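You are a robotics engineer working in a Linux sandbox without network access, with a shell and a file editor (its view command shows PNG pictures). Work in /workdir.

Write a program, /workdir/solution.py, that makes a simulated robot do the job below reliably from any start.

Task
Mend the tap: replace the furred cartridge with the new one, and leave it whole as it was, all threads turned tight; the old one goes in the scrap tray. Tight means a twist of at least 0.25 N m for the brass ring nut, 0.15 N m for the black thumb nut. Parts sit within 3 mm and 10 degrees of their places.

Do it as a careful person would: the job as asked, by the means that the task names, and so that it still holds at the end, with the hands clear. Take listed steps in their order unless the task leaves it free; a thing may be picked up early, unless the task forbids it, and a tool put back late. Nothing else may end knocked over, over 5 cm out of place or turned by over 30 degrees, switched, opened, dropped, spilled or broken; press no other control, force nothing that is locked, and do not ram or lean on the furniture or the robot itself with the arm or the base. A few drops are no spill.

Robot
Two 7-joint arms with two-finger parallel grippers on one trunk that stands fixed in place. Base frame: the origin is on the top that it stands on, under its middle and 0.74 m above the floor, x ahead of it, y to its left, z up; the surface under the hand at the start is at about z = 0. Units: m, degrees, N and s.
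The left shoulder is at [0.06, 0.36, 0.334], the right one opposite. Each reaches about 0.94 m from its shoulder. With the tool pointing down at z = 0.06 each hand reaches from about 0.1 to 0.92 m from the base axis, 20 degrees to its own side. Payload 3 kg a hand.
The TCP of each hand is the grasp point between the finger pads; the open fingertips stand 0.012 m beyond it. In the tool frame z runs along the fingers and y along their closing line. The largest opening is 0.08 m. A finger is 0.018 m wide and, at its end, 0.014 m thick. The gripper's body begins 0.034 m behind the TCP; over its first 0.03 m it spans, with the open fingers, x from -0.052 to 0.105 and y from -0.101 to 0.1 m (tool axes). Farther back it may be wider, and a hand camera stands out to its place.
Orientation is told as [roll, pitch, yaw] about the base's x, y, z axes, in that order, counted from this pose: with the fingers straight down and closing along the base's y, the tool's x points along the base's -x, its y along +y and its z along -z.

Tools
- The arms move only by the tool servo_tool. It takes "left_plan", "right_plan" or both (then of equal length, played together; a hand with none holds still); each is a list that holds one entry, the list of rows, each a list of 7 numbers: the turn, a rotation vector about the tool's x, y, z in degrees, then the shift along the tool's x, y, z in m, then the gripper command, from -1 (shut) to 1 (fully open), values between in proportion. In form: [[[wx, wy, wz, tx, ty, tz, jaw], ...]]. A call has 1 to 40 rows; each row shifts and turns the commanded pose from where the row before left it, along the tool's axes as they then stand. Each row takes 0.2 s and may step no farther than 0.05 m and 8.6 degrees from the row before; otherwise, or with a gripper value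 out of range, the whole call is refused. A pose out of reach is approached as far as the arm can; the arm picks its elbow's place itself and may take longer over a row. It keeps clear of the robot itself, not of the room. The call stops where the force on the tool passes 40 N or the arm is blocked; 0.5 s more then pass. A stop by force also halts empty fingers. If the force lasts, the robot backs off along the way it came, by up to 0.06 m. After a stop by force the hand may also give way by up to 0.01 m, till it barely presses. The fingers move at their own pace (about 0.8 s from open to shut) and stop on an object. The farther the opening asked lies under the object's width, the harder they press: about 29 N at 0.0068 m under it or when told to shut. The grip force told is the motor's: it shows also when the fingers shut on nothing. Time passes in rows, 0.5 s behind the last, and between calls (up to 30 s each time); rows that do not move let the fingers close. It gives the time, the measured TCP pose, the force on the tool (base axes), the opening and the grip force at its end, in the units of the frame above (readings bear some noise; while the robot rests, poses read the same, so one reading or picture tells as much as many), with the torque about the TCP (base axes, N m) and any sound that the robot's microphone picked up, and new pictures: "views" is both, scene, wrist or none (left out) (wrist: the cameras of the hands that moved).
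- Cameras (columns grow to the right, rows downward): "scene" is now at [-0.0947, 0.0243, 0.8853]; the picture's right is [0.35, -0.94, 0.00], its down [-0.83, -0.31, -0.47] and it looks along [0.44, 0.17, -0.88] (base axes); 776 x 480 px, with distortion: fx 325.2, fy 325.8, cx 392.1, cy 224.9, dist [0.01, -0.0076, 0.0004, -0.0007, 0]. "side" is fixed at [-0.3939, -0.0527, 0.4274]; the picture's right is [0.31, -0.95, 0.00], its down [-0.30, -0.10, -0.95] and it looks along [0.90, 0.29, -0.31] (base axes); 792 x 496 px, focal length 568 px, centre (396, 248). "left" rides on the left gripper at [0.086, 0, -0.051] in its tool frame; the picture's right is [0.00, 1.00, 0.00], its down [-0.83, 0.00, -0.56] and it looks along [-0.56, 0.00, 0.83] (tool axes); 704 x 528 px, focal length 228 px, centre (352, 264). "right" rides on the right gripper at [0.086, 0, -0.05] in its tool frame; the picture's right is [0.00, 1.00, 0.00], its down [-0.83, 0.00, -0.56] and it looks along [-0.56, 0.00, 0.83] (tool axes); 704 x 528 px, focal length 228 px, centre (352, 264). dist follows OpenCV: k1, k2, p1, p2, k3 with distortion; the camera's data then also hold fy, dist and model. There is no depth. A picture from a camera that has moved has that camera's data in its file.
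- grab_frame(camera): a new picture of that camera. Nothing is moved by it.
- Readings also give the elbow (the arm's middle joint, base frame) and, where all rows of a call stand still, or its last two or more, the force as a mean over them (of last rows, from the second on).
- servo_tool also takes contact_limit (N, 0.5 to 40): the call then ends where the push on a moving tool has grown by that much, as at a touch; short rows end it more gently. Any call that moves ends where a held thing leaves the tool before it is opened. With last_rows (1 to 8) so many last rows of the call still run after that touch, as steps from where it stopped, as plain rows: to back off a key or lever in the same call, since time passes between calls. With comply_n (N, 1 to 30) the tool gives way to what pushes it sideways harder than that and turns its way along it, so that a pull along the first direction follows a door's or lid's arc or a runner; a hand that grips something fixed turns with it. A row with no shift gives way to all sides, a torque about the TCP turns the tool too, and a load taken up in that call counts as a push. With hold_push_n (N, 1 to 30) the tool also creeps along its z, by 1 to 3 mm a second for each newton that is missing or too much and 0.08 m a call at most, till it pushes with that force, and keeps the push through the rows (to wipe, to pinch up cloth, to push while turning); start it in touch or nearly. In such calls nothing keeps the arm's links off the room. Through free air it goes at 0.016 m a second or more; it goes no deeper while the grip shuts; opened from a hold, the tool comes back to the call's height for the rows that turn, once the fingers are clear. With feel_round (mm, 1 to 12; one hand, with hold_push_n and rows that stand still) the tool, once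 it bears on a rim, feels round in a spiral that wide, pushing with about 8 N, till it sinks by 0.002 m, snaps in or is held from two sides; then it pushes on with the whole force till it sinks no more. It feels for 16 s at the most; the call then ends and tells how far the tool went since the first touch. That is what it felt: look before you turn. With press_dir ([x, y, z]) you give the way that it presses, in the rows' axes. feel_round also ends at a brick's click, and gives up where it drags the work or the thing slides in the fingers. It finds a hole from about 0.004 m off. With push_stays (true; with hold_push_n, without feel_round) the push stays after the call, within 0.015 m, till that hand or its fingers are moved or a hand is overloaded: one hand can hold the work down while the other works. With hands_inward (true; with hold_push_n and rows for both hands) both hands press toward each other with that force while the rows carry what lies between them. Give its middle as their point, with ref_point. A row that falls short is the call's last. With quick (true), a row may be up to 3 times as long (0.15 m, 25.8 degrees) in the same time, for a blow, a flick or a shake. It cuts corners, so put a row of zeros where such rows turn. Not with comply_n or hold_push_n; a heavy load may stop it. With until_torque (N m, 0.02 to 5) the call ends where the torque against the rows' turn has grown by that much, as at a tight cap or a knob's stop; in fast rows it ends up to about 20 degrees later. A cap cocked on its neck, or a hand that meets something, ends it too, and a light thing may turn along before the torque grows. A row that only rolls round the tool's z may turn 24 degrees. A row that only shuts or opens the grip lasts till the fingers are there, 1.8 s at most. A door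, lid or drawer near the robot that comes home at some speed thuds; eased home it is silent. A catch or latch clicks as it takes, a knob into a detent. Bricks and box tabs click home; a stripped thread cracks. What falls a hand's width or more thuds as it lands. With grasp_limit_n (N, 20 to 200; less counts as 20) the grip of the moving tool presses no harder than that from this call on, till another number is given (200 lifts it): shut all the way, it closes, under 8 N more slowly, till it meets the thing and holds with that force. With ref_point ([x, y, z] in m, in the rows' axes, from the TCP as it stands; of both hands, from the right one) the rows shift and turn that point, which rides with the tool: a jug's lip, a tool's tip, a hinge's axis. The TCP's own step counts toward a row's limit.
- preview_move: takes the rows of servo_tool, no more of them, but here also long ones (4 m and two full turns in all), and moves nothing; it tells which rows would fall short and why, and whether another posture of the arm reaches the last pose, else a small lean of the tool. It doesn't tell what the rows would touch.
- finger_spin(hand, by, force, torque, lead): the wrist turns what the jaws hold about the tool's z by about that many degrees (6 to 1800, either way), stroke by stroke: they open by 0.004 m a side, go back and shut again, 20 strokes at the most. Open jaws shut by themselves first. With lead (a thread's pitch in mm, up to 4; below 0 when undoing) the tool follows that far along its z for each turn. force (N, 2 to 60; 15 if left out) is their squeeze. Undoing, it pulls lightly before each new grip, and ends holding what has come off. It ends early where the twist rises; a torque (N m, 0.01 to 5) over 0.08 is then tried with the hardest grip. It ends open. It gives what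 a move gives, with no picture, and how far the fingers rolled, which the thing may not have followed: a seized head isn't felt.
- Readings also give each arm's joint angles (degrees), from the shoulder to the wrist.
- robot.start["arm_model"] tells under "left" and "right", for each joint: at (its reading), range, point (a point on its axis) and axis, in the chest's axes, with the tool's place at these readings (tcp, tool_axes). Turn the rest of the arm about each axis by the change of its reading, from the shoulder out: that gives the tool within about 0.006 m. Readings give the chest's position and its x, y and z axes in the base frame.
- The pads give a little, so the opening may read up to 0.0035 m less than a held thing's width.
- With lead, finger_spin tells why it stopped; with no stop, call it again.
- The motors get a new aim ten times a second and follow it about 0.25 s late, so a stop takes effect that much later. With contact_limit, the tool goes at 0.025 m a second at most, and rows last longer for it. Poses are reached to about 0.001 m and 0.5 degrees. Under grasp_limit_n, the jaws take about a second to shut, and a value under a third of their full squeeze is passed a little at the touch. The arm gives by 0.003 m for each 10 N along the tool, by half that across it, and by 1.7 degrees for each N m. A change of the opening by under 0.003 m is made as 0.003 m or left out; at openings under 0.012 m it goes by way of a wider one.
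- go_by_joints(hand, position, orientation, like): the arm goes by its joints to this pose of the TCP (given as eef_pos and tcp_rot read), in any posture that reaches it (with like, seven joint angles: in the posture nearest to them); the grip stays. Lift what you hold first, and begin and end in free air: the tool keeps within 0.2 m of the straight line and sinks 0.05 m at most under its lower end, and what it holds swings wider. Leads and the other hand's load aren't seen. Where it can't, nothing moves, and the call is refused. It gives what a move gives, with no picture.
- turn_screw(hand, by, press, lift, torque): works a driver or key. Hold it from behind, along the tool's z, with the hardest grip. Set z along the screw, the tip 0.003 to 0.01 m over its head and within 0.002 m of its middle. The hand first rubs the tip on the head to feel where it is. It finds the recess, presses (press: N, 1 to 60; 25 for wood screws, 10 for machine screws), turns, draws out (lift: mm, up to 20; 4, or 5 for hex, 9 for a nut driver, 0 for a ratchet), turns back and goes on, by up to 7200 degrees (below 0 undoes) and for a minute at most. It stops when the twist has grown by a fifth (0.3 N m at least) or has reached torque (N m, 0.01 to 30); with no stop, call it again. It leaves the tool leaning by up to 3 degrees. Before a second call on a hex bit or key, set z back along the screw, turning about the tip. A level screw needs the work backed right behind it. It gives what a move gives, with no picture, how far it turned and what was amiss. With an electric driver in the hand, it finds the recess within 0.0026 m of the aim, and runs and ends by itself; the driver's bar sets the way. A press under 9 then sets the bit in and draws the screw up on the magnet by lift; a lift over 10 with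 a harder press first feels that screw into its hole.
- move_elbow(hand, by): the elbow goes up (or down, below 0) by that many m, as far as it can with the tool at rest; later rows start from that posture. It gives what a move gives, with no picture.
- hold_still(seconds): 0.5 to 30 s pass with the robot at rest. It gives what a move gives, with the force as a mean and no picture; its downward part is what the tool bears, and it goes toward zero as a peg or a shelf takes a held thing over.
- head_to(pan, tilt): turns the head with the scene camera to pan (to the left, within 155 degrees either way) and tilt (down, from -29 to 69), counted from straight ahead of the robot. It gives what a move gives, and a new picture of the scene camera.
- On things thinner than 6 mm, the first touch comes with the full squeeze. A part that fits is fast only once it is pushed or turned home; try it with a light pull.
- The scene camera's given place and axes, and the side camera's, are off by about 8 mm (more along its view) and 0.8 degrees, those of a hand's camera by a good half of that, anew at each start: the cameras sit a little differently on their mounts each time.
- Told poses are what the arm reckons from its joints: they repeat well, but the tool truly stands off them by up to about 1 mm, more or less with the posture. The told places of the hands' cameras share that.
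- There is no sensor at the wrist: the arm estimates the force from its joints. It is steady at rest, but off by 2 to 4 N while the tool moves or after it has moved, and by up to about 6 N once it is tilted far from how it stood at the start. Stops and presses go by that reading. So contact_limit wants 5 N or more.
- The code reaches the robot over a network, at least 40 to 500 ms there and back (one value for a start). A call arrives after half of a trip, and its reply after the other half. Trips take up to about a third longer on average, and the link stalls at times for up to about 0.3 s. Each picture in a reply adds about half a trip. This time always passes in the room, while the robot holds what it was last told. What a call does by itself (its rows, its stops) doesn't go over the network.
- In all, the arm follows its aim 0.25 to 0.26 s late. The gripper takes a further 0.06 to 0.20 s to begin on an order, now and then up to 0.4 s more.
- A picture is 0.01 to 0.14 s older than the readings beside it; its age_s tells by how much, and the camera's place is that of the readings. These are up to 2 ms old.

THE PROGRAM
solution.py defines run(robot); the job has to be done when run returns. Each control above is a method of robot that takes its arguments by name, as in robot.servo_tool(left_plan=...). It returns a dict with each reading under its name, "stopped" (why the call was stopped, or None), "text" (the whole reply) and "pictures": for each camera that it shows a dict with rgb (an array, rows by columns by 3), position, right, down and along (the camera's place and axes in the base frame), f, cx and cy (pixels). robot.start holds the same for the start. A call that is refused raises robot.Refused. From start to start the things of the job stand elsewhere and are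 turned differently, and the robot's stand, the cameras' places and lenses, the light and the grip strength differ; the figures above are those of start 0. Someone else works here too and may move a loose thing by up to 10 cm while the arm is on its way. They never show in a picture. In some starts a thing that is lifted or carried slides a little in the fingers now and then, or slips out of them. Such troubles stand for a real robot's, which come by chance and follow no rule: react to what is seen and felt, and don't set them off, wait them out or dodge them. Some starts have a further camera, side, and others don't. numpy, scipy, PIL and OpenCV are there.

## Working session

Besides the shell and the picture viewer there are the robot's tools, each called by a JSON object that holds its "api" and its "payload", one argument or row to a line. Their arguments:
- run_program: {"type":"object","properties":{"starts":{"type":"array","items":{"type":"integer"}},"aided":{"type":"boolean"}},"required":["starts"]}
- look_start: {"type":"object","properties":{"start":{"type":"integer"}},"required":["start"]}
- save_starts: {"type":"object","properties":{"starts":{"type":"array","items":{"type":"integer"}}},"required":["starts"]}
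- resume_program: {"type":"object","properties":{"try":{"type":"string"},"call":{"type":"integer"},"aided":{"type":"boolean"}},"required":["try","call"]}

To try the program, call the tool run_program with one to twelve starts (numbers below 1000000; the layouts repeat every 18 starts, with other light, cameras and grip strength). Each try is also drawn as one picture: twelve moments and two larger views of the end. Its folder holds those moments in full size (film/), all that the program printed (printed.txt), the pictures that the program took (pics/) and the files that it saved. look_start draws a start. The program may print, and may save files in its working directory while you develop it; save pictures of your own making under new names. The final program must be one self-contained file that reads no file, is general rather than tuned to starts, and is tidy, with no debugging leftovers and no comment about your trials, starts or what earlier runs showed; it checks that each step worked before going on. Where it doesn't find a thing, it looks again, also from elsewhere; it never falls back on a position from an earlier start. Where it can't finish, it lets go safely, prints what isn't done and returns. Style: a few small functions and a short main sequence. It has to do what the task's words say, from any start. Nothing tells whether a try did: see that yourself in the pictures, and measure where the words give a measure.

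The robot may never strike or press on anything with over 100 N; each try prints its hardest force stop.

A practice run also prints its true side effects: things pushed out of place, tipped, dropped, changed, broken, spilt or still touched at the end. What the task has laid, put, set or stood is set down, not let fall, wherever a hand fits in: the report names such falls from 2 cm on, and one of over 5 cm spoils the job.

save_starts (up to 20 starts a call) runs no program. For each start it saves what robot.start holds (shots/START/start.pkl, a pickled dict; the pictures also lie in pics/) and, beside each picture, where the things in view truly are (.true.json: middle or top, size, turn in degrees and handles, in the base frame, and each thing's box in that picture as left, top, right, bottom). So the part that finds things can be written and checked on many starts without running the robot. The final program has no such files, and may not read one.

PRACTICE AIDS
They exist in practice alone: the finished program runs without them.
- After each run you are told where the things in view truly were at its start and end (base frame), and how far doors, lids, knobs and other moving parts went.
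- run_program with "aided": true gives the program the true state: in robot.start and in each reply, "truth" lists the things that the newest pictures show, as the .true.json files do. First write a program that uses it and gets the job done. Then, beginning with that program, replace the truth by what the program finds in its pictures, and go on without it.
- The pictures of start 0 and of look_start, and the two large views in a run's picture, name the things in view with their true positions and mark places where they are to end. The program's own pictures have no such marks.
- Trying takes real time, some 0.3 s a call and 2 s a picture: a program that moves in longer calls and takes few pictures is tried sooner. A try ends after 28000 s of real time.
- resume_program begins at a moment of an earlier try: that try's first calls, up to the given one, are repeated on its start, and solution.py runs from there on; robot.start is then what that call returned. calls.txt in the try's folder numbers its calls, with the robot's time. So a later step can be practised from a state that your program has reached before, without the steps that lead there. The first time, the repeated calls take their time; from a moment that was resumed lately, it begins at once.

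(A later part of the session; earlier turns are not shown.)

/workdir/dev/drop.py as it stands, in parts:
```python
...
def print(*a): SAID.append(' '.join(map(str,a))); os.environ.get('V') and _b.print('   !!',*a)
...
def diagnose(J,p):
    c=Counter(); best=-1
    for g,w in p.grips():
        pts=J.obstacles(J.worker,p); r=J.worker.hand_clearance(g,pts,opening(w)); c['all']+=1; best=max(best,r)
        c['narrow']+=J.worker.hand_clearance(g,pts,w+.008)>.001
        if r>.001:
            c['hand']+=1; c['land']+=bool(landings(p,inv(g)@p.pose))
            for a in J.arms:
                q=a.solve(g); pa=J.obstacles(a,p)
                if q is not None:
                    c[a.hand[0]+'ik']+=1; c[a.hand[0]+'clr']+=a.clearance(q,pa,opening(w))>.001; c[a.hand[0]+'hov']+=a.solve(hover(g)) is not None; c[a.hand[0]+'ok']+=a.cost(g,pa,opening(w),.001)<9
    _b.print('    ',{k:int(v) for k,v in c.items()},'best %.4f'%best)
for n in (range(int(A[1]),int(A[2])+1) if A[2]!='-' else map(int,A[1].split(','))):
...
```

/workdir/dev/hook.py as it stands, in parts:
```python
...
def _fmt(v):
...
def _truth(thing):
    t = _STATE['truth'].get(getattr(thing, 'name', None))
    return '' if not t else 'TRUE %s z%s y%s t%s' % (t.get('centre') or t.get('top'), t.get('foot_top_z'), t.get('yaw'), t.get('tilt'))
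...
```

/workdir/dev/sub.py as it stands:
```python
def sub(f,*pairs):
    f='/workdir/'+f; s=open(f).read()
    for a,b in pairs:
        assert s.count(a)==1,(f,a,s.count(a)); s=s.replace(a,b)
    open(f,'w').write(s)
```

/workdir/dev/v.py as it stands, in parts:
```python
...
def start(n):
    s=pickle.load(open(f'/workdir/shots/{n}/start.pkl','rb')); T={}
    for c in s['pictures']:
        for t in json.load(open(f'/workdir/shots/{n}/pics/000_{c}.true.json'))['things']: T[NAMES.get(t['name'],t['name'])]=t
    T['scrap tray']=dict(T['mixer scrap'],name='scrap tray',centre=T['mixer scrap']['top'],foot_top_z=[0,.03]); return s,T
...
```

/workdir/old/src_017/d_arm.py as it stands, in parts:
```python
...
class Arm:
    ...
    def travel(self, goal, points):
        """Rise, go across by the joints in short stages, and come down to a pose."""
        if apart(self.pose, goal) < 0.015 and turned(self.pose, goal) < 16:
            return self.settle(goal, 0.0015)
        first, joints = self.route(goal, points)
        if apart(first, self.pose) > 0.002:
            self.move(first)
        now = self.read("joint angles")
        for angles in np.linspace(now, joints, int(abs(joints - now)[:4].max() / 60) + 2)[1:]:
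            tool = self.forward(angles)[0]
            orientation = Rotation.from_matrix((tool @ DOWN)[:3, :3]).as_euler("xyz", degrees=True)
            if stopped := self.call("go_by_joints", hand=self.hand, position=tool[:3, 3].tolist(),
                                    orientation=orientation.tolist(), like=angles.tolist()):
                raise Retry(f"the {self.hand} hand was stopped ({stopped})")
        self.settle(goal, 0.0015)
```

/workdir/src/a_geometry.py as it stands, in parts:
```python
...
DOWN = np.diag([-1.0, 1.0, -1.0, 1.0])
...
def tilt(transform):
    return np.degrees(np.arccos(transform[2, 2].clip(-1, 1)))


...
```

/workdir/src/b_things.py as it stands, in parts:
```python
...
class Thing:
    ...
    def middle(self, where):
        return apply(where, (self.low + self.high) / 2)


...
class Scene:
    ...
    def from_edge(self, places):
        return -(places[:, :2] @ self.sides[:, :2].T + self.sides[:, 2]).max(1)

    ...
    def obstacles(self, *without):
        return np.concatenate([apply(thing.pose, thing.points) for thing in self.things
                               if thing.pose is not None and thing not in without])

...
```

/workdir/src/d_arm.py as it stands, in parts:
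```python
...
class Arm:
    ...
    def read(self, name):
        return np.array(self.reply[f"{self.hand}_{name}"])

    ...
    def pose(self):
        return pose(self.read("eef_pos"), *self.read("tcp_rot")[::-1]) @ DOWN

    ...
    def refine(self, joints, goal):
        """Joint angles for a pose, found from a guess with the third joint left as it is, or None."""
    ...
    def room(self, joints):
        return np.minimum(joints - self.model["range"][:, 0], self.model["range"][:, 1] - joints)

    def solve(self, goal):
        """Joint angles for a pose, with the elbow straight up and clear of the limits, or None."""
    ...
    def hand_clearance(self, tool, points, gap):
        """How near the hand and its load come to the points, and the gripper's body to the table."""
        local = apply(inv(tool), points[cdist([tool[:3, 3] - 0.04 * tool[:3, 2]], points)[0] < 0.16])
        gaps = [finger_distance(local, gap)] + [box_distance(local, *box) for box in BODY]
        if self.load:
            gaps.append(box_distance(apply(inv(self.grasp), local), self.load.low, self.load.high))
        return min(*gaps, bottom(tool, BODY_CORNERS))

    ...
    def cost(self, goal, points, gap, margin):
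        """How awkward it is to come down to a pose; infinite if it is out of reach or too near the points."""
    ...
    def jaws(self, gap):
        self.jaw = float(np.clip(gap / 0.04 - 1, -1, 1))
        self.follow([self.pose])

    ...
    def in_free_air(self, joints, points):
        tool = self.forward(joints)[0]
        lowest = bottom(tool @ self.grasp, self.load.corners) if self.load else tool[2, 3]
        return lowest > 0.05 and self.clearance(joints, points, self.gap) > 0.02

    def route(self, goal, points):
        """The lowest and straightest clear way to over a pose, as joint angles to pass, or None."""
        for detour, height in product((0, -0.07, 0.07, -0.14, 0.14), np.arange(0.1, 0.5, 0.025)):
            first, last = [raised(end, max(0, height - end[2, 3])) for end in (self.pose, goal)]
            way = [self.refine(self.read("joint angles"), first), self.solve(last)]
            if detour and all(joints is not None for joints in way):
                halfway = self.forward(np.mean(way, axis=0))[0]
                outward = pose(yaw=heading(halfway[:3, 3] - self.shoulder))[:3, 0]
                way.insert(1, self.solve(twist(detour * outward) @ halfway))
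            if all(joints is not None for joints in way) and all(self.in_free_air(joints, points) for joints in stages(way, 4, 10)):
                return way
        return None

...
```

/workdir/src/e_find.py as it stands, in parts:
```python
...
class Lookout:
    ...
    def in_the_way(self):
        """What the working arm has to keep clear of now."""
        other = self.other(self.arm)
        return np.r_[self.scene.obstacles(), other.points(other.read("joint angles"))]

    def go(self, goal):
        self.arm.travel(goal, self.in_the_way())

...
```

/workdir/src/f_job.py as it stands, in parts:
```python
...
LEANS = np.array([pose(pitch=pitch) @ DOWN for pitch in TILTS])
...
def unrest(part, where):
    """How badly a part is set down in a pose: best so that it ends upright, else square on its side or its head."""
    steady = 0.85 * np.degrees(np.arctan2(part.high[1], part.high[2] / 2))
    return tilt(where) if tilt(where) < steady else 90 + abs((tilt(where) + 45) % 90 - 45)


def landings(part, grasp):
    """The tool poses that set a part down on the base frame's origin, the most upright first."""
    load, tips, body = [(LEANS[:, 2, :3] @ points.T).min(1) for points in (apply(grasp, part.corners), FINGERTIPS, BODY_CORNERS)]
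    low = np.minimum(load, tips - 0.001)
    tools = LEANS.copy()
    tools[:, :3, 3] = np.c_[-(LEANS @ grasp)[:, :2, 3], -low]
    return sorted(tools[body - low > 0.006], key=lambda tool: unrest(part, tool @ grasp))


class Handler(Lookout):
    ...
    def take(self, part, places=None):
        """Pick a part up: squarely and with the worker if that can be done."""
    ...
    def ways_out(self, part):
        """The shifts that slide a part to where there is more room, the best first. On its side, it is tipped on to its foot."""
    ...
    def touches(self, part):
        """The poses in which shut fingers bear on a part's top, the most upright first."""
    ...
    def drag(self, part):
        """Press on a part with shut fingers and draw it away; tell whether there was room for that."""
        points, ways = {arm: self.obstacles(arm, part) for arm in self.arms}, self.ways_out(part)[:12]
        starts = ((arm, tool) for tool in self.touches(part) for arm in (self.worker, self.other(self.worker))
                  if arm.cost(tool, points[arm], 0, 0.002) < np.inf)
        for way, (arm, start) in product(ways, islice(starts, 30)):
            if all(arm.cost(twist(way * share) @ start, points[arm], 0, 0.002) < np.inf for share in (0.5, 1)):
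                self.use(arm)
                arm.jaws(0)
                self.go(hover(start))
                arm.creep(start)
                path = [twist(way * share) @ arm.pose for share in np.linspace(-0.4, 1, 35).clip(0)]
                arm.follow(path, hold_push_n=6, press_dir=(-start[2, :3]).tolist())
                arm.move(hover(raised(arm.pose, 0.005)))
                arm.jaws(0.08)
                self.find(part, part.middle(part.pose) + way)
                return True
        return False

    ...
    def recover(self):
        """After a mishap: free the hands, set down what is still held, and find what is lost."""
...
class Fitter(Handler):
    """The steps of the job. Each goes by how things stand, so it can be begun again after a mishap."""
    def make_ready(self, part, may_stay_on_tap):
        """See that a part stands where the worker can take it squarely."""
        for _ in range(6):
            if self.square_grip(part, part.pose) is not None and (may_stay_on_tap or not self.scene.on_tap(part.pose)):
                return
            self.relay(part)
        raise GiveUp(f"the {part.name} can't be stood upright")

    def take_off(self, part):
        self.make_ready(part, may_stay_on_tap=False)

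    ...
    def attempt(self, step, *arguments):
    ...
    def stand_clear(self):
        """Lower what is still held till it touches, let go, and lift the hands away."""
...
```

```bash
cd /workdir && python3 - <<'EOF'
exec(open('dev/sub.py').read())
sub('src/f_job.py',("self.ways_out(part)[:12]","self.ways_out(part)"),
("np.c_[-(LEANS @ grasp)[:, :2, 3], -low]","np.c_[-(LEANS[:, :2, :3] @ part.middle(grasp)), -low]"))
sub('dev/drop.py',("    _b.print('    ',{k","""    for g in J.touches(p):
        if J.worker.hand_clearance(g,J.obstacles(J.worker,p) if 0 else pts,0)>.002:
            c['touch']+=1
            for a in J.arms: c['t'+a.hand[0]]+=a.cost(g,PA[a],0,.002)<9
    c['ways']=len(J.ways_out(p))
    _b.print('    ',{k"""),("c=Counter(); best=-1","c=Counter(); best=-1; PA={a:J.obstacles(a,p) for a in J.arms}; pts=PA[J.worker]"),("pts=J.obstacles(J.worker,p); r=","r="),("pa=J.obstacles(a,p)","pa=PA[a]"))
EOF
D=1 python3 dev/drop.py 9,13,25,29,36,40,59,88 - | cut -c1-170; V=1 python3 dev/drop.py 41 - | head -30 | cut -c1-150
```

```text
     {'all': 64, 'narrow': 0, 'touch': 405, 'tl': 282, 'tr': 316, 'ways': 46} best 0.0000
9 l furred cartridge (90 121 18 y-24 t90) -> (224 -26 22 y45 t90) OK cpu 1 ['51 TOUCH left (191 87 37 y72 t170) 0.0'] [' (191 87 37 y72 t170) 0.0']
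     {'all': 92, 'narrow': 2, 'hand': 2, 'land': 2, 'lik': 2, 'lclr': 1, 'lhov': 2, 'lok': 0, 'rik': 2, 'rclr': 2, 'rhov': 0, 'rok': 0, 'touch': 289, 'tl': 4, 'tr': 0, 'w
13 r furred cartridge (-257 -135 0 y-2 t0) -> (-257 -135 0 y-2 t0) too much went wrong cpu 11 [] ['there was no room to take ']
     {'all': 828, 'narrow': 0, 'touch': 9, 'tl': 0, 'tr': 0, 'ways': 39} best 0.0000
25 l black thumb nut (34 34 18 y136 t0) -> (34 34 18 y136 t0) too much went wrong cpu 22 [] ['there was no room to take ']
     {'all': 46, 'narrow': 0, 'ways': 24} best 0.0000
29 l black thumb nut (65 -19 30 y174 t90) -> (65 -19 30 y174 t90) too much went wrong cpu 20 [] ['there was no room to take ']
     {'all': 828, 'narrow': 0, 'touch': 8, 'tl': 3, 'tr': 0, 'ways': 45} best 0.0000
36 l black thumb nut (-57 -35 18 y12 t0) -> (-60 -32 0 y12 t0) too much went wrong cpu 34 [] ['there was no room to take ']
     {'all': 828, 'narrow': 0, 'touch': 39, 'tl': 0, 'tr': 2, 'ways': 37} best 0.0000
     {'all': 828, 'narrow': 9, 'hand': 9, 'land': 9, 'lik': 9, 'lclr': 0, 'lhov': 9, 'lok': 0, 'rik': 9, 'rclr': 0, 'rhov': 9, 'rok': 0, 'touch': 87, 'tl': 23, 'tr': 33, 
59 l chrome cover (41 46 18 y-137 t0) -> (51 51 0 y-137 t0) too much went wrong cpu 20 ['16 TOUCH right (383 146 58 y-72 t180) 0.0'] ['there was no room to take ']
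     {'all': 62, 'narrow': 0, 'touch': 79, 'tl': 34, 'tr': 48, 'ways': 27} best 0.0000
88 l mixer lever (102 33 19 y-32 t90) -> (63 78 0 y-32 t0) too much went wrong cpu 24 [] ['there was no room to take ']
{'OK*': 1, 'too much wen': 5, 'OK': 1, 'too much wen*': 1}
   placing left ['', None, ''] (515 387 15 y162 t180)
   placing left ['', None, ''] (445 487 14 y180 t180)
   placing left ['', None, ''] (575 467 27 y180 t180)
   placing left ['', None, ''] (495 567 19 y-162 t180)
   placing left ['', '(310 354 17 y-134 t90)', '', ''] (634 606 58 y144 t135)
   any_grip left ['(310 354 17 y-134 t90)', ''] ('left', '(297 338 18 y-130 t135)', 0.035)
   placing left ['', None, '', ''] (634 606 58 y144 t135)
   inspect left ['(635 603 78 y-36 t180)', ''] True
   placing left ['', '(635 603 78 y-36 t180)', '', ''] (634 606 58 y-108 t180)
   any_grip left ['(635 603 78 y-36 t180)', ''] ('left', '(635 603 58 y-96 t180)', 0.035)
   meeting left [] True
   placing right ['', None, '', ''] (335 86 63 y18 t180)
   inspect right ['(335 86 0 y-162 t0)', ''] True
{'OK': 1}
```

```bash
cd /workdir && python3 - <<'EOF'
exec(open('dev/sub.py').read())
sub('src/f_job.py',("else 90 + abs((tilt(where) + 45) % 90 - 45)","else 90 + abs((tilt(where) + 45) % 90 - 45) + tilt(where) / 20"))
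sub('src/d_arm.py',('''            way = [self.refine(self.read("joint angles"), first), self.solve(last)]
            if detour and all(joints is not None for joints in way):
''','''            way = [self.refine(now, first), self.solve(last)]
            if way[0] is None or self.room(way[0]).min() < -3:
                way[0] = now
            if detour and way[1] is not None:
'''),
('''        for detour, height in product((0, -0.07''','''        now = self.read("joint angles")
        for detour, height in product((0, -0.07'''))
EOF
cat > dev/droptest.py <<'EOF'


# ---- practice: let parts fall, then let the program put them right
def run(robot):
    f = Fitter(robot); s = f.scene; rng = np.random.default_rng(int(robot.start['pictures']['scene']['rgb'].sum()))
    def drop(p, near):
        f.make_ready(p, False); f.take(p); arm = f.arm; points = f.in_the_way()
        for _ in range(200):
            at = s.tap.pose[:3, 3] + pose(yaw=rng.uniform(0, 360))[:3, 0] * (rng.uniform(0.04, 0.1) if near else rng.uniform(0.17, 0.25))
            goal = pose(at + (0.19 if near else 0.11) * Z, rng.uniform(0, 360), rng.uniform(0, 20) if near else rng.uniform(65, 85)) @ DOWN
            if not near and (cdist([at], s.table).min() > .02 or s.from_edge(at[None])[0] < .2): continue
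            if (q := arm.solve(goal)) is not None and arm.in_free_air(q, points) and arm.route(goal, points): break
        f.go(goal); arm.load = None; arm.jaws(0.08)
    def mend(p):
        if p.pose is None: f.recover()
        f.take_off(p)
    try:
        f.attempt(f.survey)
        for p, near in ((s.knob, 0), (s.knob, 1), (s.lever, 1), (s.lever, 0), (s.cover, 1), (s.cover, 0), (s.new, 0), (s.ring, 0), (s.ring, 1)):
            f.attempt(f.take_off, p)
            if p is s.knob and not near or p is s.lever and near:
                f.attempt(f.drag, p)
            f.attempt(drop, p, near); print('DROPPED', p.name)
            f.attempt(mend, p); print('RIGHTED', _fmt(p), _truth(p))
    except GiveUp as why: print('GAVE UP', why)
    f.stand_clear()
EOF
python3 dev/drop.py 41,1,6,56 - | cut -c1-200; timeout 300 python3 dev/sim.py 6 6 | cut -c1-200; ./build.sh dev/hook.py dev/droptest.py
```

```text
{'OK': 4}
6 OK t 405 cpu 44 events 0
1447 solution.py
```

{"api": "run_program", "payload": {
  "starts": [0,3,4,7,8,11,13,16],
  "aided": true
}}

```text
start 0: the program ran to its end; ended at 857 s after 333 calls; force stops 0; side effects: mixer knob on the floor; picture: runs/020_start0/film.png
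truly, at the start (base frame, m): cartridge middle [0.409, 0.372, 0.04], turned 160.0 degrees; mixer lever middle [0.353, 0.226, 0.139], turned -135.0 degrees; chrome cover middle [0.375, 0.247, 0.112], turned -135.0 degrees; black thumb nut middle [0.375, 0.247, 0.158], turned -135.0 degrees; mixer scrap top [0.184, 0.071, 0.004], turned -135.0 degrees; leaflet middle [0.581, 0.045, 0.133], turned -122.0 degrees
truly, at the end (base frame, m): cartridge middle [0.508, 0.4, 0.04], turned 162.0 degrees; mixer lever middle [0.353, 0.226, 0.139], turned -135.0 degrees; chrome cover middle [0.375, 0.247, 0.112], turned -135.0 degrees; black thumb nut middle [0.098, 0.904, -0.731], turned 127.0 degrees; furred cartridge middle [0.374, 0.248, 0.117], turned -135.0 degrees; mixer scrap top [0.184, 0.071, 0.004], turned -135.0 degrees; leaflet middle [0.581, 0.045, 0.133], turned -122.0 degrees; scrap tray middle [0.184, 0.071, 0.015], turned -135.0 degrees
302 DROPPED black thumb nut
376 Trying again: there was no room to take the black thumb nut.
416 RIGHTED black thumb nut@(507.4 378.9 0.0 y-135 t0) TRUE [0.507, 0.379, 0.009] z[0.0, 0.017] y106.0 t0
434 DROPPED black thumb nut
505 Trying again: there was no room to take the black thumb nut.
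518 Trying again: there was no room to take the black thumb nut.
548 Trying again: there was no room to take the black thumb nut.
581 Trying again: there was no room to take the black thumb nut.
616 Trying again: there was no room to take the black thumb nut.
650 Trying again: there was no room to take the black thumb nut.
683 Trying again: there was no room to take the black thumb nut.
718 Trying again: there was no room to take the black thumb nut.
753 Trying again: there was no room to take the black thumb nut.
784 Trying again: there was no room to take the black thumb nut.
814 Trying again: there was no room to take the black thumb nut.
847 Trying again: there was no room to take the black thumb nut.
847 GAVE UP too much went wrong

start 3: the program ran to its end; ended at 1186 s after 426 calls; force stops 1, the hardest at 40 N; side effects: none; picture: runs/020_start3/film.png
truly, at the start (base frame, m): cartridge middle [0.423, -0.129, 0.04], turned -19.0 degrees; mixer lever middle [0.34, -0.212, 0.139], turned -45.0 degrees; chrome cover middle [0.318, -0.191, 0.112], turned -45.0 degrees; black thumb nut middle [0.318, -0.191, 0.158], turned -45.0 degrees; mixer scrap top [0.495, -0.382, 0.004], turned -45.0 degrees; leaflet middle [0.632, -0.051, 0.133], turned -52.0 degrees; scrap tray middle [0.495, -0.382, 0.015], turned -45.0 degrees
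truly, at the end (base frame, m): cartridge middle [0.423, -0.129, 0.04], turned -19.0 degrees; mixer lever middle [0.34, -0.212, 0.139], turned -45.0 degrees; chrome cover middle [0.318, -0.191, 0.112], turned -45.0 degrees; black thumb nut middle [0.369, -0.151, 0.009], turned 87.0 degrees; furred cartridge middle [0.317, -0.192, 0.117], turned -45.0 degrees; mixer scrap top [0.495, -0.382, 0.004], turned -45.0 degrees; leaflet middle [0.632, -0.051, 0.133], turned -52.0 degrees; scrap tray middle [0.495, -0.382, 0.015], turned -45.0 degrees
292 DROPPED black thumb nut
366 Trying again: there was no room to take the black thumb nut.
441 Trying again: there was no room to take the black thumb nut.
519 Trying again: there was no room to take the black thumb nut.
597 Trying again: there was no room to take the black thumb nut.
674 Trying again: there was no room to take the black thumb nut.
752 Trying again: there was no room to take the black thumb nut.
830 Trying again: there was no room to take the black thumb nut.
905 Trying again: there was no room to take the black thumb nut.
979 Trying again: there was no room to take the black thumb nut.
1052 Trying again: there was no room to take the black thumb nut.
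1100 Trying again: there was no room to take the black thumb nut.
1174 Trying again: there was no room to take the black thumb nut.
1174 GAVE UP too much went wrong

start 4: the program ran to its end; ended at 1678 s after 666 calls; force stops 0; side effects: none; picture: runs/020_start4/film.png
truly, at the start (base frame, m): cartridge middle [0.353, 0.143, 0.04], turned 32.0 degrees; mixer lever middle [0.353, 0.226, 0.139], turned -135.0 degrees; chrome cover middle [0.375, 0.247, 0.112], turned -135.0 degrees; black thumb nut middle [0.375, 0.247, 0.158], turned -135.0 degrees; mixer scrap top [0.184, 0.071, 0.004], turned -135.0 degrees; leaflet middle [0.616, 0.125, 0.133], turned -128.0 degrees
truly, at the end (base frame, m): 
305 Trying again: the black thumb nut slipped.
510 Trying again: the black thumb nut slipped.
571 DROPPED black thumb nut
723 RIGHTED black thumb nut@(507.8 264.5 0.0 y-135 t0) TRUE [0.509, 0.265, 0.009] z[0.0, 0.017] y151.0 t0
749 DROPPED black thumb nut
830 Trying again: the right hand fell short.
909 Trying again: a move was refused (it found no way there; nothing moved).
990 Trying again: the right hand fell short.
1096 Trying again: there was no room to take the black thumb nut.
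1150 Trying again: the right hand fell short.
1246 Trying again: a move was refused (it found no way there; nothing moved).
1249 Trying again: a move was refused (it found no way there; nothing moved).
1335 Trying again: the right hand fell short.
1460 Trying again: there was no room to take the black thumb nut.
1514 Trying again: the right hand fell short.
1618 Trying again: there was no room to take the black thumb nut.
1675 Trying again: the right hand fell short.
1675 GAVE UP too much went wrong

start 7: the program ran to its end; ended at 602 s after 253 calls; force stops 0; side effects: none; picture: runs/020_start7/film.png
truly, at the start (base frame, m): cartridge middle [0.304, 0.49, 0.04], turned 7.0 degrees; mixer lever middle [0.353, 0.226, 0.139], turned -135.0 degrees; chrome cover middle [0.375, 0.247, 0.112], turned -135.0 degrees; black thumb nut middle [0.375, 0.247, 0.158], turned -135.0 degrees; mixer scrap top [0.184, 0.071, 0.004], turned -135.0 degrees; leaflet middle [0.558, 0.044, 0.133], turned -153.0 degrees
truly, at the end (base frame, m): cartridge middle [0.304, 0.49, 0.04], turned 7.0 degrees; mixer lever middle [0.353, 0.226, 0.138], turned -135.0 degrees; chrome cover middle [0.375, 0.247, 0.112], turned -135.0 degrees; black thumb nut middle [0.158, 0.308, 0.009], turned 28.0 degrees; furred cartridge middle [0.374, 0.248, 0.117], turned -135.0 degrees; mixer scrap top [0.184, 0.071, 0.004], turned -135.0 degrees
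296 DROPPED black thumb nut
480 RIGHTED black thumb nut@(518.1 264.8 0.0 y-135 t0) TRUE [0.518, 0.264, 0.009] z[0.0, 0.017] y145.0 t0
504 DROPPED black thumb nut
546 Trying again: a move was refused (it found no way there; nothing moved).
550 Trying again: a move was refused (it found no way there; nothing moved).
554 Trying again: a move was refused (it found no way there; nothing moved).
558 Trying again: a move was refused (it found no way there; nothing moved).
562 Trying again: a move was refused (it found no way there; nothing moved).
568 Trying again: a move was refused (it found no way there; nothing moved).
572 Trying again: a move was refused (it found no way there; nothing moved).
577 Trying again: a move was refused (it found no way there; nothing moved).
583 Trying again: a move was refused (it found no way there; nothing moved).
588 Trying again: a move was refused (it found no way there; nothing moved).
594 Trying again: a move was refused (it found no way there; nothing moved).
599 Trying again: a move was refused (it found no way there; nothing moved).
599 GAVE UP too much went wrong

start 8: the program ran to its end; ended at 1244 s after 454 calls; force stops 1, the hardest at 40 N; side effects: none; picture: runs/020_start8/film.png
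truly, at the start (base frame, m): cartridge middle [0.265, -0.092, 0.04], turned 12.0 degrees; mixer lever middle [0.34, -0.212, 0.139], turned -45.0 degrees; chrome cover middle [0.318, -0.191, 0.112], turned -45.0 degrees; black thumb nut middle [0.318, -0.191, 0.158], turned -45.0 degrees; mixer scrap top [0.495, -0.382, 0.004], turned -45.0 degrees; leaflet middle [0.581, -0.022, 0.133], turned -30.0 degrees; scrap tray middle [0.495, -0.382, 0.015], turned -45.0 degrees
truly, at the end (base frame, m): cartridge middle [0.393, -0.544, 0.04], turned -72.0 degrees; mixer lever middle [0.329, 0.139, 0.015], turned 150.0 degrees; chrome cover middle [0.318, -0.191, 0.112], turned -45.0 degrees; black thumb nut middle [0.211, -0.027, 0.009], turned 22.0 degrees; furred cartridge middle [0.317, -0.192, 0.117], turned -45.0 degrees; mixer scrap top [0.495, -0.382, 0.004], turned -45.0 degrees; leaflet middle [0.584, -0.018, 0.133], turned -31.0 degrees
299 DROPPED black thumb nut
420 RIGHTED black thumb nut@(391.0 -547.3 0.0 y-45 t0) TRUE [0.391, -0.547, 0.009] z[0.0, 0.017] y54.0 t0
447 DROPPED black thumb nut
567 Trying again: there was no room to take the black thumb nut.
736 RIGHTED black thumb nut@(211.3 -27.6 0.0 y-45 t0) TRUE [0.211, -0.027, 0.009] z[0.0, 0.017] y22.0 t0
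834 DROPPED mixer lever
1223 GAVE UP the mixer lever can't be stood upright

start 11: the program ran to its end; ended at 1128 s after 382 calls; force stops 1, the hardest at 40 N; side effects: mixer knob on the floor; picture: runs/020_start11/film.png
truly, at the start (base frame, m): cartridge middle [0.511, 0.407, 0.04], turned 29.0 degrees; mixer lever middle [0.353, 0.226, 0.139], turned -135.0 degrees; chrome cover middle [0.375, 0.247, 0.112], turned -135.0 degrees; black thumb nut middle [0.375, 0.247, 0.158], turned -135.0 degrees; mixer scrap top [0.184, 0.071, 0.004], turned -135.0 degrees; leaflet middle [0.606, 0.057, 0.133], turned -140.0 degrees
truly, at the end (base frame, m): cartridge middle [0.435, 0.447, 0.04], turned 36.0 degrees; mixer lever middle [0.353, 0.226, 0.139], turned -135.0 degrees; chrome cover middle [0.375, 0.247, 0.112], turned -135.0 degrees; black thumb nut middle [-0.163, 0.492, -0.731], turned -42.0 degrees; furred cartridge middle [0.374, 0.248, 0.117], turned -135.0 degrees; mixer scrap top [0.184, 0.071, 0.004], turned -135.0 degrees
316 DROPPED black thumb nut
471 Trying again: there was no room to take the black thumb nut.
529 Trying again: there was no room to take the black thumb nut.
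588 Trying again: there was no room to take the black thumb nut.
647 Trying again: there was no room to take the black thumb nut.
707 Trying again: there was no room to take the black thumb nut.
767 Trying again: there was no room to take the black thumb nut.
823 Trying again: there was no room to take the black thumb nut.
882 Trying again: there was no room to take the black thumb nut.
935 Trying again: there was no room to take the black thumb nut.
987 Trying again: there was no room to take the black thumb nut.
1048 Trying again: there was no room to take the black thumb nut.
1108 Trying again: there was no room to take the black thumb nut.
1108 GAVE UP too much went wrong

start 13: the program ran to its end; ended at 1113 s after 431 calls; force stops 0; side effects: none; picture: runs/020_start13/film.png
truly, at the start (base frame, m): cartridge middle [0.084, -0.163, 0.04], turned 69.0 degrees; mixer lever middle [0.34, -0.212, 0.139], turned -45.0 degrees; chrome cover middle [0.318, -0.191, 0.112], turned -45.0 degrees; black thumb nut middle [0.318, -0.191, 0.158], turned -45.0 degrees; mixer scrap top [0.495, -0.382, 0.004], turned -45.0 degrees; leaflet middle [0.566, -0.01, 0.133], turned -61.0 degrees; scrap tray middle [0.495, -0.382, 0.015], turned -45.0 degrees
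truly, at the end (base frame, m): cartridge middle [0.084, -0.163, 0.04], turned 69.0 degrees; mixer lever middle [0.39, -0.495, 0.011], turned -8.0 degrees; chrome cover middle [0.318, -0.191, 0.112], turned -45.0 degrees; black thumb nut middle [0.196, -0.021, 0.009], turned -35.0 degrees; furred cartridge middle [0.317, -0.192, 0.117], turned -45.0 degrees; mixer scrap top [0.496, -0.383, 0.004], turned -45.0 degrees; scrap tray middle [0.496, -0.383, 0.015], turned -45.0 degrees
293 DROPPED black thumb nut
362 RIGHTED black thumb nut@(196.6 -21.8 0.0 y-45 t0) TRUE [0.196, -0.022, 0.009] z[0.0, 0.017] y-167.0 t0
380 DROPPED black thumb nut
638 RIGHTED black thumb nut@(195.8 -20.8 0.0 y-45 t0) TRUE [0.196, -0.021, 0.009] z[0.0, 0.017] y-35.0 t0
736 DROPPED mixer lever
929 RIGHTED mixer lever@(424.3 -529.9 0.1 y-161 t0) TRUE [0.395, -0.54, 0.011] z[0.0, 0.021] y-160.0 t0
947 DROPPED mixer lever
1039 Trying again: there was no room to take the mixer lever.
1080 Trying again: a move was refused (it found no way there; nothing moved).
1083 Trying again: a move was refused (it found no way there; nothing moved).
1085 Trying again: a move was refused (it found no way there; nothing moved).
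1088 Trying again: a move was refused (it found no way there; nothing moved).
1089 Trying again: a move was refused (it found no way there; nothing moved).
1090 Trying again: a move was refused (it found no way there; nothing moved).
1091 Trying again: a move was refused (it found no way there; nothing moved).
1092 Trying again: a move was refused (it found no way there; nothing moved).
1093 Trying again: a move was refused (it found no way there; nothing moved).
1094 Trying again: a move was refused (it found no way there; nothing moved).
1095 Trying again: a move was refused (it found no way there; nothing moved).
1095 GAVE UP too much went wrong

start 16: the program ran to its end; ended at 989 s after 334 calls; force stops 0; side effects: none; picture: runs/020_start16/film.png
truly, at the start (base frame, m): cartridge middle [0.341, 0.376, 0.04], turned 54.0 degrees; mixer lever middle [0.318, 0.19, 0.139], turned -135.0 degrees; chrome cover middle [0.339, 0.212, 0.112], turned -135.0 degrees; black thumb nut middle [0.339, 0.212, 0.158], turned -135.0 degrees; mixer scrap top [0.148, 0.035, 0.004], turned -135.0 degrees; leaflet middle [0.539, 0.08, 0.133], turned -148.0 degrees
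truly, at the end (base frame, m): cartridge middle [0.341, 0.376, 0.04], turned 54.0 degrees; mixer lever middle [0.318, 0.19, 0.139], turned -135.0 degrees; chrome cover middle [0.339, 0.212, 0.112], turned -135.0 degrees; black thumb nut middle [0.387, 0.162, 0.012], turned -172.0 degrees; furred cartridge middle [0.339, 0.213, 0.117], turned -135.0 degrees; mixer scrap top [0.148, 0.035, 0.004], turned -135.0 degrees; leaflet middle [0.539, 0.08, 0.133], turned -148.0 degrees; scrap tray middle [0.148, 0.035, 0.015], turned -135.0 degrees
334 DROPPED black thumb nut
451 RIGHTED black thumb nut@(488.5 358.4 0.0 y-135 t0) TRUE [0.489, 0.358, 0.009] z[0.0, 0.017] y-93.0 t180
481 DROPPED black thumb nut
518 Trying again: there was no room to take the black thumb nut.
560 Trying again: there was no room to take the black thumb nut.
600 Trying again: there was no room to take the black thumb nut.
644 Trying again: there was no room to take the black thumb nut.
688 Trying again: there was no room to take the black thumb nut.
728 Trying again: there was no room to take the black thumb nut.
769 Trying again: there was no room to take the black thumb nut.
812 Trying again: there was no room to take the black thumb nut.
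853 Trying again: there was no room to take the black thumb nut.
893 Trying again: there was no room to take the black thumb nut.
935 Trying again: there was no room to take the black thumb nut.
975 Trying again: there was no room to take the black thumb nut.
975 GAVE UP too much went wrong
```

```bash
cd /workdir; L(){ grep -v '^ *[0-9]* *\. \|look v\|  any_grip\|  take \|  find\|  relay\|recover$' runs/020_start$1/log.txt | awk -v a=$2 -v b=$3 '$1>=a && $1<=b' | sed 's/black thumb nut/knob/g; s/mixer lever/lever/g; s/ cpu.*//; s/  */ /g' | cut -c1-170; }; declare -f L > /tmp/L.sh; echo == 0; L 0 240 520; echo == 3;  L 3 292 445; echo == 11; L 11 316 475
```

```text
== 0
 249 = confirm knob@(508.1 380.7 0.0 y-135 t0) share 0.55 TRUE [0.508, 0.381, 0.009] z[0.0, 0.017] y56.0 t0
 249 drag knob@(508.1 380.7 0.0 y-135 t0)
 268 inspect knob@(508.1 380.7 0.0 y-135 t0) [556, 396, 8]
 277 = recognise knob (556.2 397.2 0.0 y-135 t0) share 0.62 TRUE [0.556, 0.397, 0.009] z[0.0, 0.017] y56.0 t0
 286 = confirm knob@(555.7 397.0 0.0 y-135 t0) share 0.64 TRUE [0.556, 0.397, 0.009] z[0.0, 0.017] y56.0 t0
 302 !!! DROPPED knob
 306 search knob [540, 352, 110]
 320 inspect knob [506, 161, 12]
 336 = recognise knob (510.5 146.1 12.3 y105 t87) share 0.55 TRUE [0.508, 0.154, 0.012] z[-0.001, 0.025] y104.0 t86
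 336 take_off knob@(510.5 146.1 12.3 y105 t87)
 336 = any_grip knob@(510.5 146.1 12.3 y105 t87) None share 0.55 TRUE [0.508, 0.154, 0.012] z[-0.001, 0.025] y104.0 t86
 336 make_room knob@(510.5 146.1 12.3 y105 t87)
 336 drag knob@(510.5 146.1 12.3 y105 t87)
 361 inspect knob@(510.5 146.1 12.3 y105 t87) [514, 130, 13]
 376 = recognise knob (506.3 137.1 0.0 y-135 t0) share 0.60 TRUE [0.506, 0.137, 0.009] z[0.0, 0.017] y107.0 t0
 376 !!! Trying again: there was no room to take the knob.
 385 take_off knob@(506.3 137.1 0.0 y-135 t0)
 385 = any_grip knob@(506.3 137.1 0.0 y-135 t0) [left (506.3 137.1 15.4 y145 t170) 0.024] share 0.60 TRUE [0.506, 0.137, 0.009] z[0.0, 0.017] y107.0 t0
 392 = confirm knob@(506.4 137.0 0.0 y-135 t0) share 0.62 TRUE [0.506, 0.137, 0.009] z[0.0, 0.017] y107.0 t0
 403 put
 416 = confirm knob@(507.4 378.9 0.0 y-135 t0) share 0.65 TRUE [0.507, 0.379, 0.009] z[0.0, 0.017] y106.0 t0
 416 !!! RIGHTED knob@(507.4 378.9 0.0 y-135 t0) TRUE [0.507, 0.379, 0.009] z[0.0, 0.017] y106.0 t0
 416 take_off knob@(507.4 378.9 0.0 y-135 t0)
 419 = confirm knob@(507.1 379.1 0.0 y-135 t0) share 0.65 TRUE [0.507, 0.379, 0.009] z[0.0, 0.017] y106.0 t0
 434 !!! DROPPED knob
 436 search knob [430, 278, 190]
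 447 inspect knob [390, 221, 30]
 462 = recognise knob (373.5 217.8 30.3 y83 t88) share 0.46 TRUE [0.098, 0.904, -0.731] z[-0.74, -0.723] y127.0 t180
 462 take_off knob@(373.5 217.8 30.3 y83 t88)
 462 = any_grip knob@(373.5 217.8 30.3 y83 t88) None share 0.46 TRUE [0.098, 0.904, -0.731] z[-0.74, -0.723] y127.0 t180
 462 make_room knob@(373.5 217.8 30.3 y83 t88)
 462 drag knob@(373.5 217.8 30.3 y83 t88)
 462 = any_grip new cartridge@(408.4 371.4 0.0 y165 t0) [left (408.4 371.4 64.0 y75 t180) 0.009] share 0.46 TRUE [0.409, 0.372, 0.04] z[0.0, 0.079] y160.0 t0
 475 = confirm new cartridge@(408.0 370.8 0.0 y160 t0) share 0.56 TRUE [0.409, 0.372, 0.04] z[0.0, 0.079] y160.0 t0
 485 put
 495 inspect new cartridge@(507.7 398.5 -0.4 y162 t0) [508, 400, 39]
 505 = recognise new cartridge (507.8 399.6 0.0 y-12 t0) share 0.52 TRUE [0.508, 0.4, 0.04] z[0.0, 0.079] y162.0 t0
 505 !!! Trying again: there was no room to take the knob.
 518 take_off knob@(373.5 217.8 30.3 y83 t88)
 518 = any_grip knob@(373.5 217.8 30.3 y83 t88) None share 0.52 TRUE [0.098, 0.904, -0.731] z[-0.74, -0.723] y127.0 t180
 518 make_room knob@(373.5 217.8 30.3 y83 t88)
 518 drag knob@(373.5 217.8 30.3 y83 t88)
 518 !!! Trying again: there was no room to take the knob.
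== 3
 292 !!! DROPPED knob
 295 search knob [248, 21, 110]
 306 inspect knob [382, -143, 12]
 323 = recognise knob (384.0 -143.9 12.3 y48 t90) share 0.55 TRUE [0.389, -0.138, 0.012] z[-0.006, 0.03] y136.0 t86
 323 take_off knob@(384.0 -143.9 12.3 y48 t90)
 323 = any_grip knob@(384.0 -143.9 12.3 y48 t90) None share 0.55 TRUE [0.389, -0.138, 0.012] z[-0.006, 0.03] y136.0 t86
 323 make_room knob@(384.0 -143.9 12.3 y48 t90)
 323 drag knob@(384.0 -143.9 12.3 y48 t90)
 352 inspect knob@(384.0 -143.9 12.3 y48 t90) [368, -150, 12]
 366 = recognise knob (371.7 -153.9 0.0 y-45 t0) share 0.69 TRUE [0.371, -0.155, 0.009] z[0.0, 0.017] y85.0 t0
 366 !!! Trying again: there was no room to take the knob.
 372 take_off knob@(371.7 -153.9 0.0 y-45 t0)
 372 = any_grip knob@(371.7 -153.9 0.0 y-45 t0) None share 0.69 TRUE [0.371, -0.155, 0.009] z[0.0, 0.017] y85.0 t0
 372 make_room knob@(371.7 -153.9 0.0 y-45 t0)
 372 drag knob@(371.7 -153.9 0.0 y-45 t0)
 398 inspect knob@(371.7 -153.9 0.0 y-45 t0) [325, -89, 8]
 412 = recognise knob None share 0.28 TRUE [0.371, -0.155, 0.009] z[0.0, 0.017] y85.0 t0
 412 search knob [325, -89, 8]
 425 inspect knob [371, -154, 0]
 441 = recognise knob (371.8 -154.0 0.0 y-45 t0) share 0.69 TRUE [0.371, -0.155, 0.009] z[0.0, 0.017] y85.0 t0
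 441 !!! Trying again: there was no room to take the knob.
== 11
 316 !!! DROPPED knob
 320 search knob [380, 435, 110]
 333 inspect knob [365, 151, 12]
 351 = recognise knob None share 0.26 TRUE [-0.163, 0.492, -0.731] z[-0.74, -0.723] y-42.0 t0
 351 inspect knob [287, 99, 0]
 365 = recognise knob None share 0.00 TRUE [-0.163, 0.492, -0.731] z[-0.74, -0.723] y-42.0 t0
 365 inspect knob [328, 135, 12]
 383 = recognise knob None share 0.00 TRUE [-0.163, 0.492, -0.731] z[-0.74, -0.723] y-42.0 t0
 399 inspect knob [386, 270, 30]
 417 = recognise knob (385.0 260.5 18.0 y-135 t0) share 0.42 TRUE [-0.163, 0.492, -0.731] z[-0.74, -0.723] y-42.0 t0
 417 take_off knob@(385.0 260.5 18.0 y-135 t0)
 417 = any_grip knob@(385.0 260.5 18.0 y-135 t0) None share 0.42 TRUE [-0.163, 0.492, -0.731] z[-0.74, -0.723] y-42.0 t0
 417 make_room knob@(385.0 260.5 18.0 y-135 t0)
 417 drag knob@(385.0 260.5 18.0 y-135 t0)
 417 = any_grip new cartridge@(509.7 408.1 0.0 y25 t0) [left (509.7 408.1 64.0 y-155 t180) 0.009] share 0.42 TRUE [0.511, 0.407, 0.04] z[0.0, 0.079] y29.0 t0
 435 = confirm new cartridge@(509.9 408.2 0.0 y30 t0) share 0.63 TRUE [0.511, 0.407, 0.04] z[0.0, 0.079] y29.0 t0
 450 put
 460 inspect new cartridge@(436.0 447.4 -0.5 y36 t0) [437, 446, 39]
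 471 = recognise new cartridge (435.4 447.4 0.0 y35 t0) share 0.59 TRUE [0.436, 0.446, 0.04] z[0.0, 0.079] y36.0 t0
 471 !!! Trying again: there was no room to take the knob.
```

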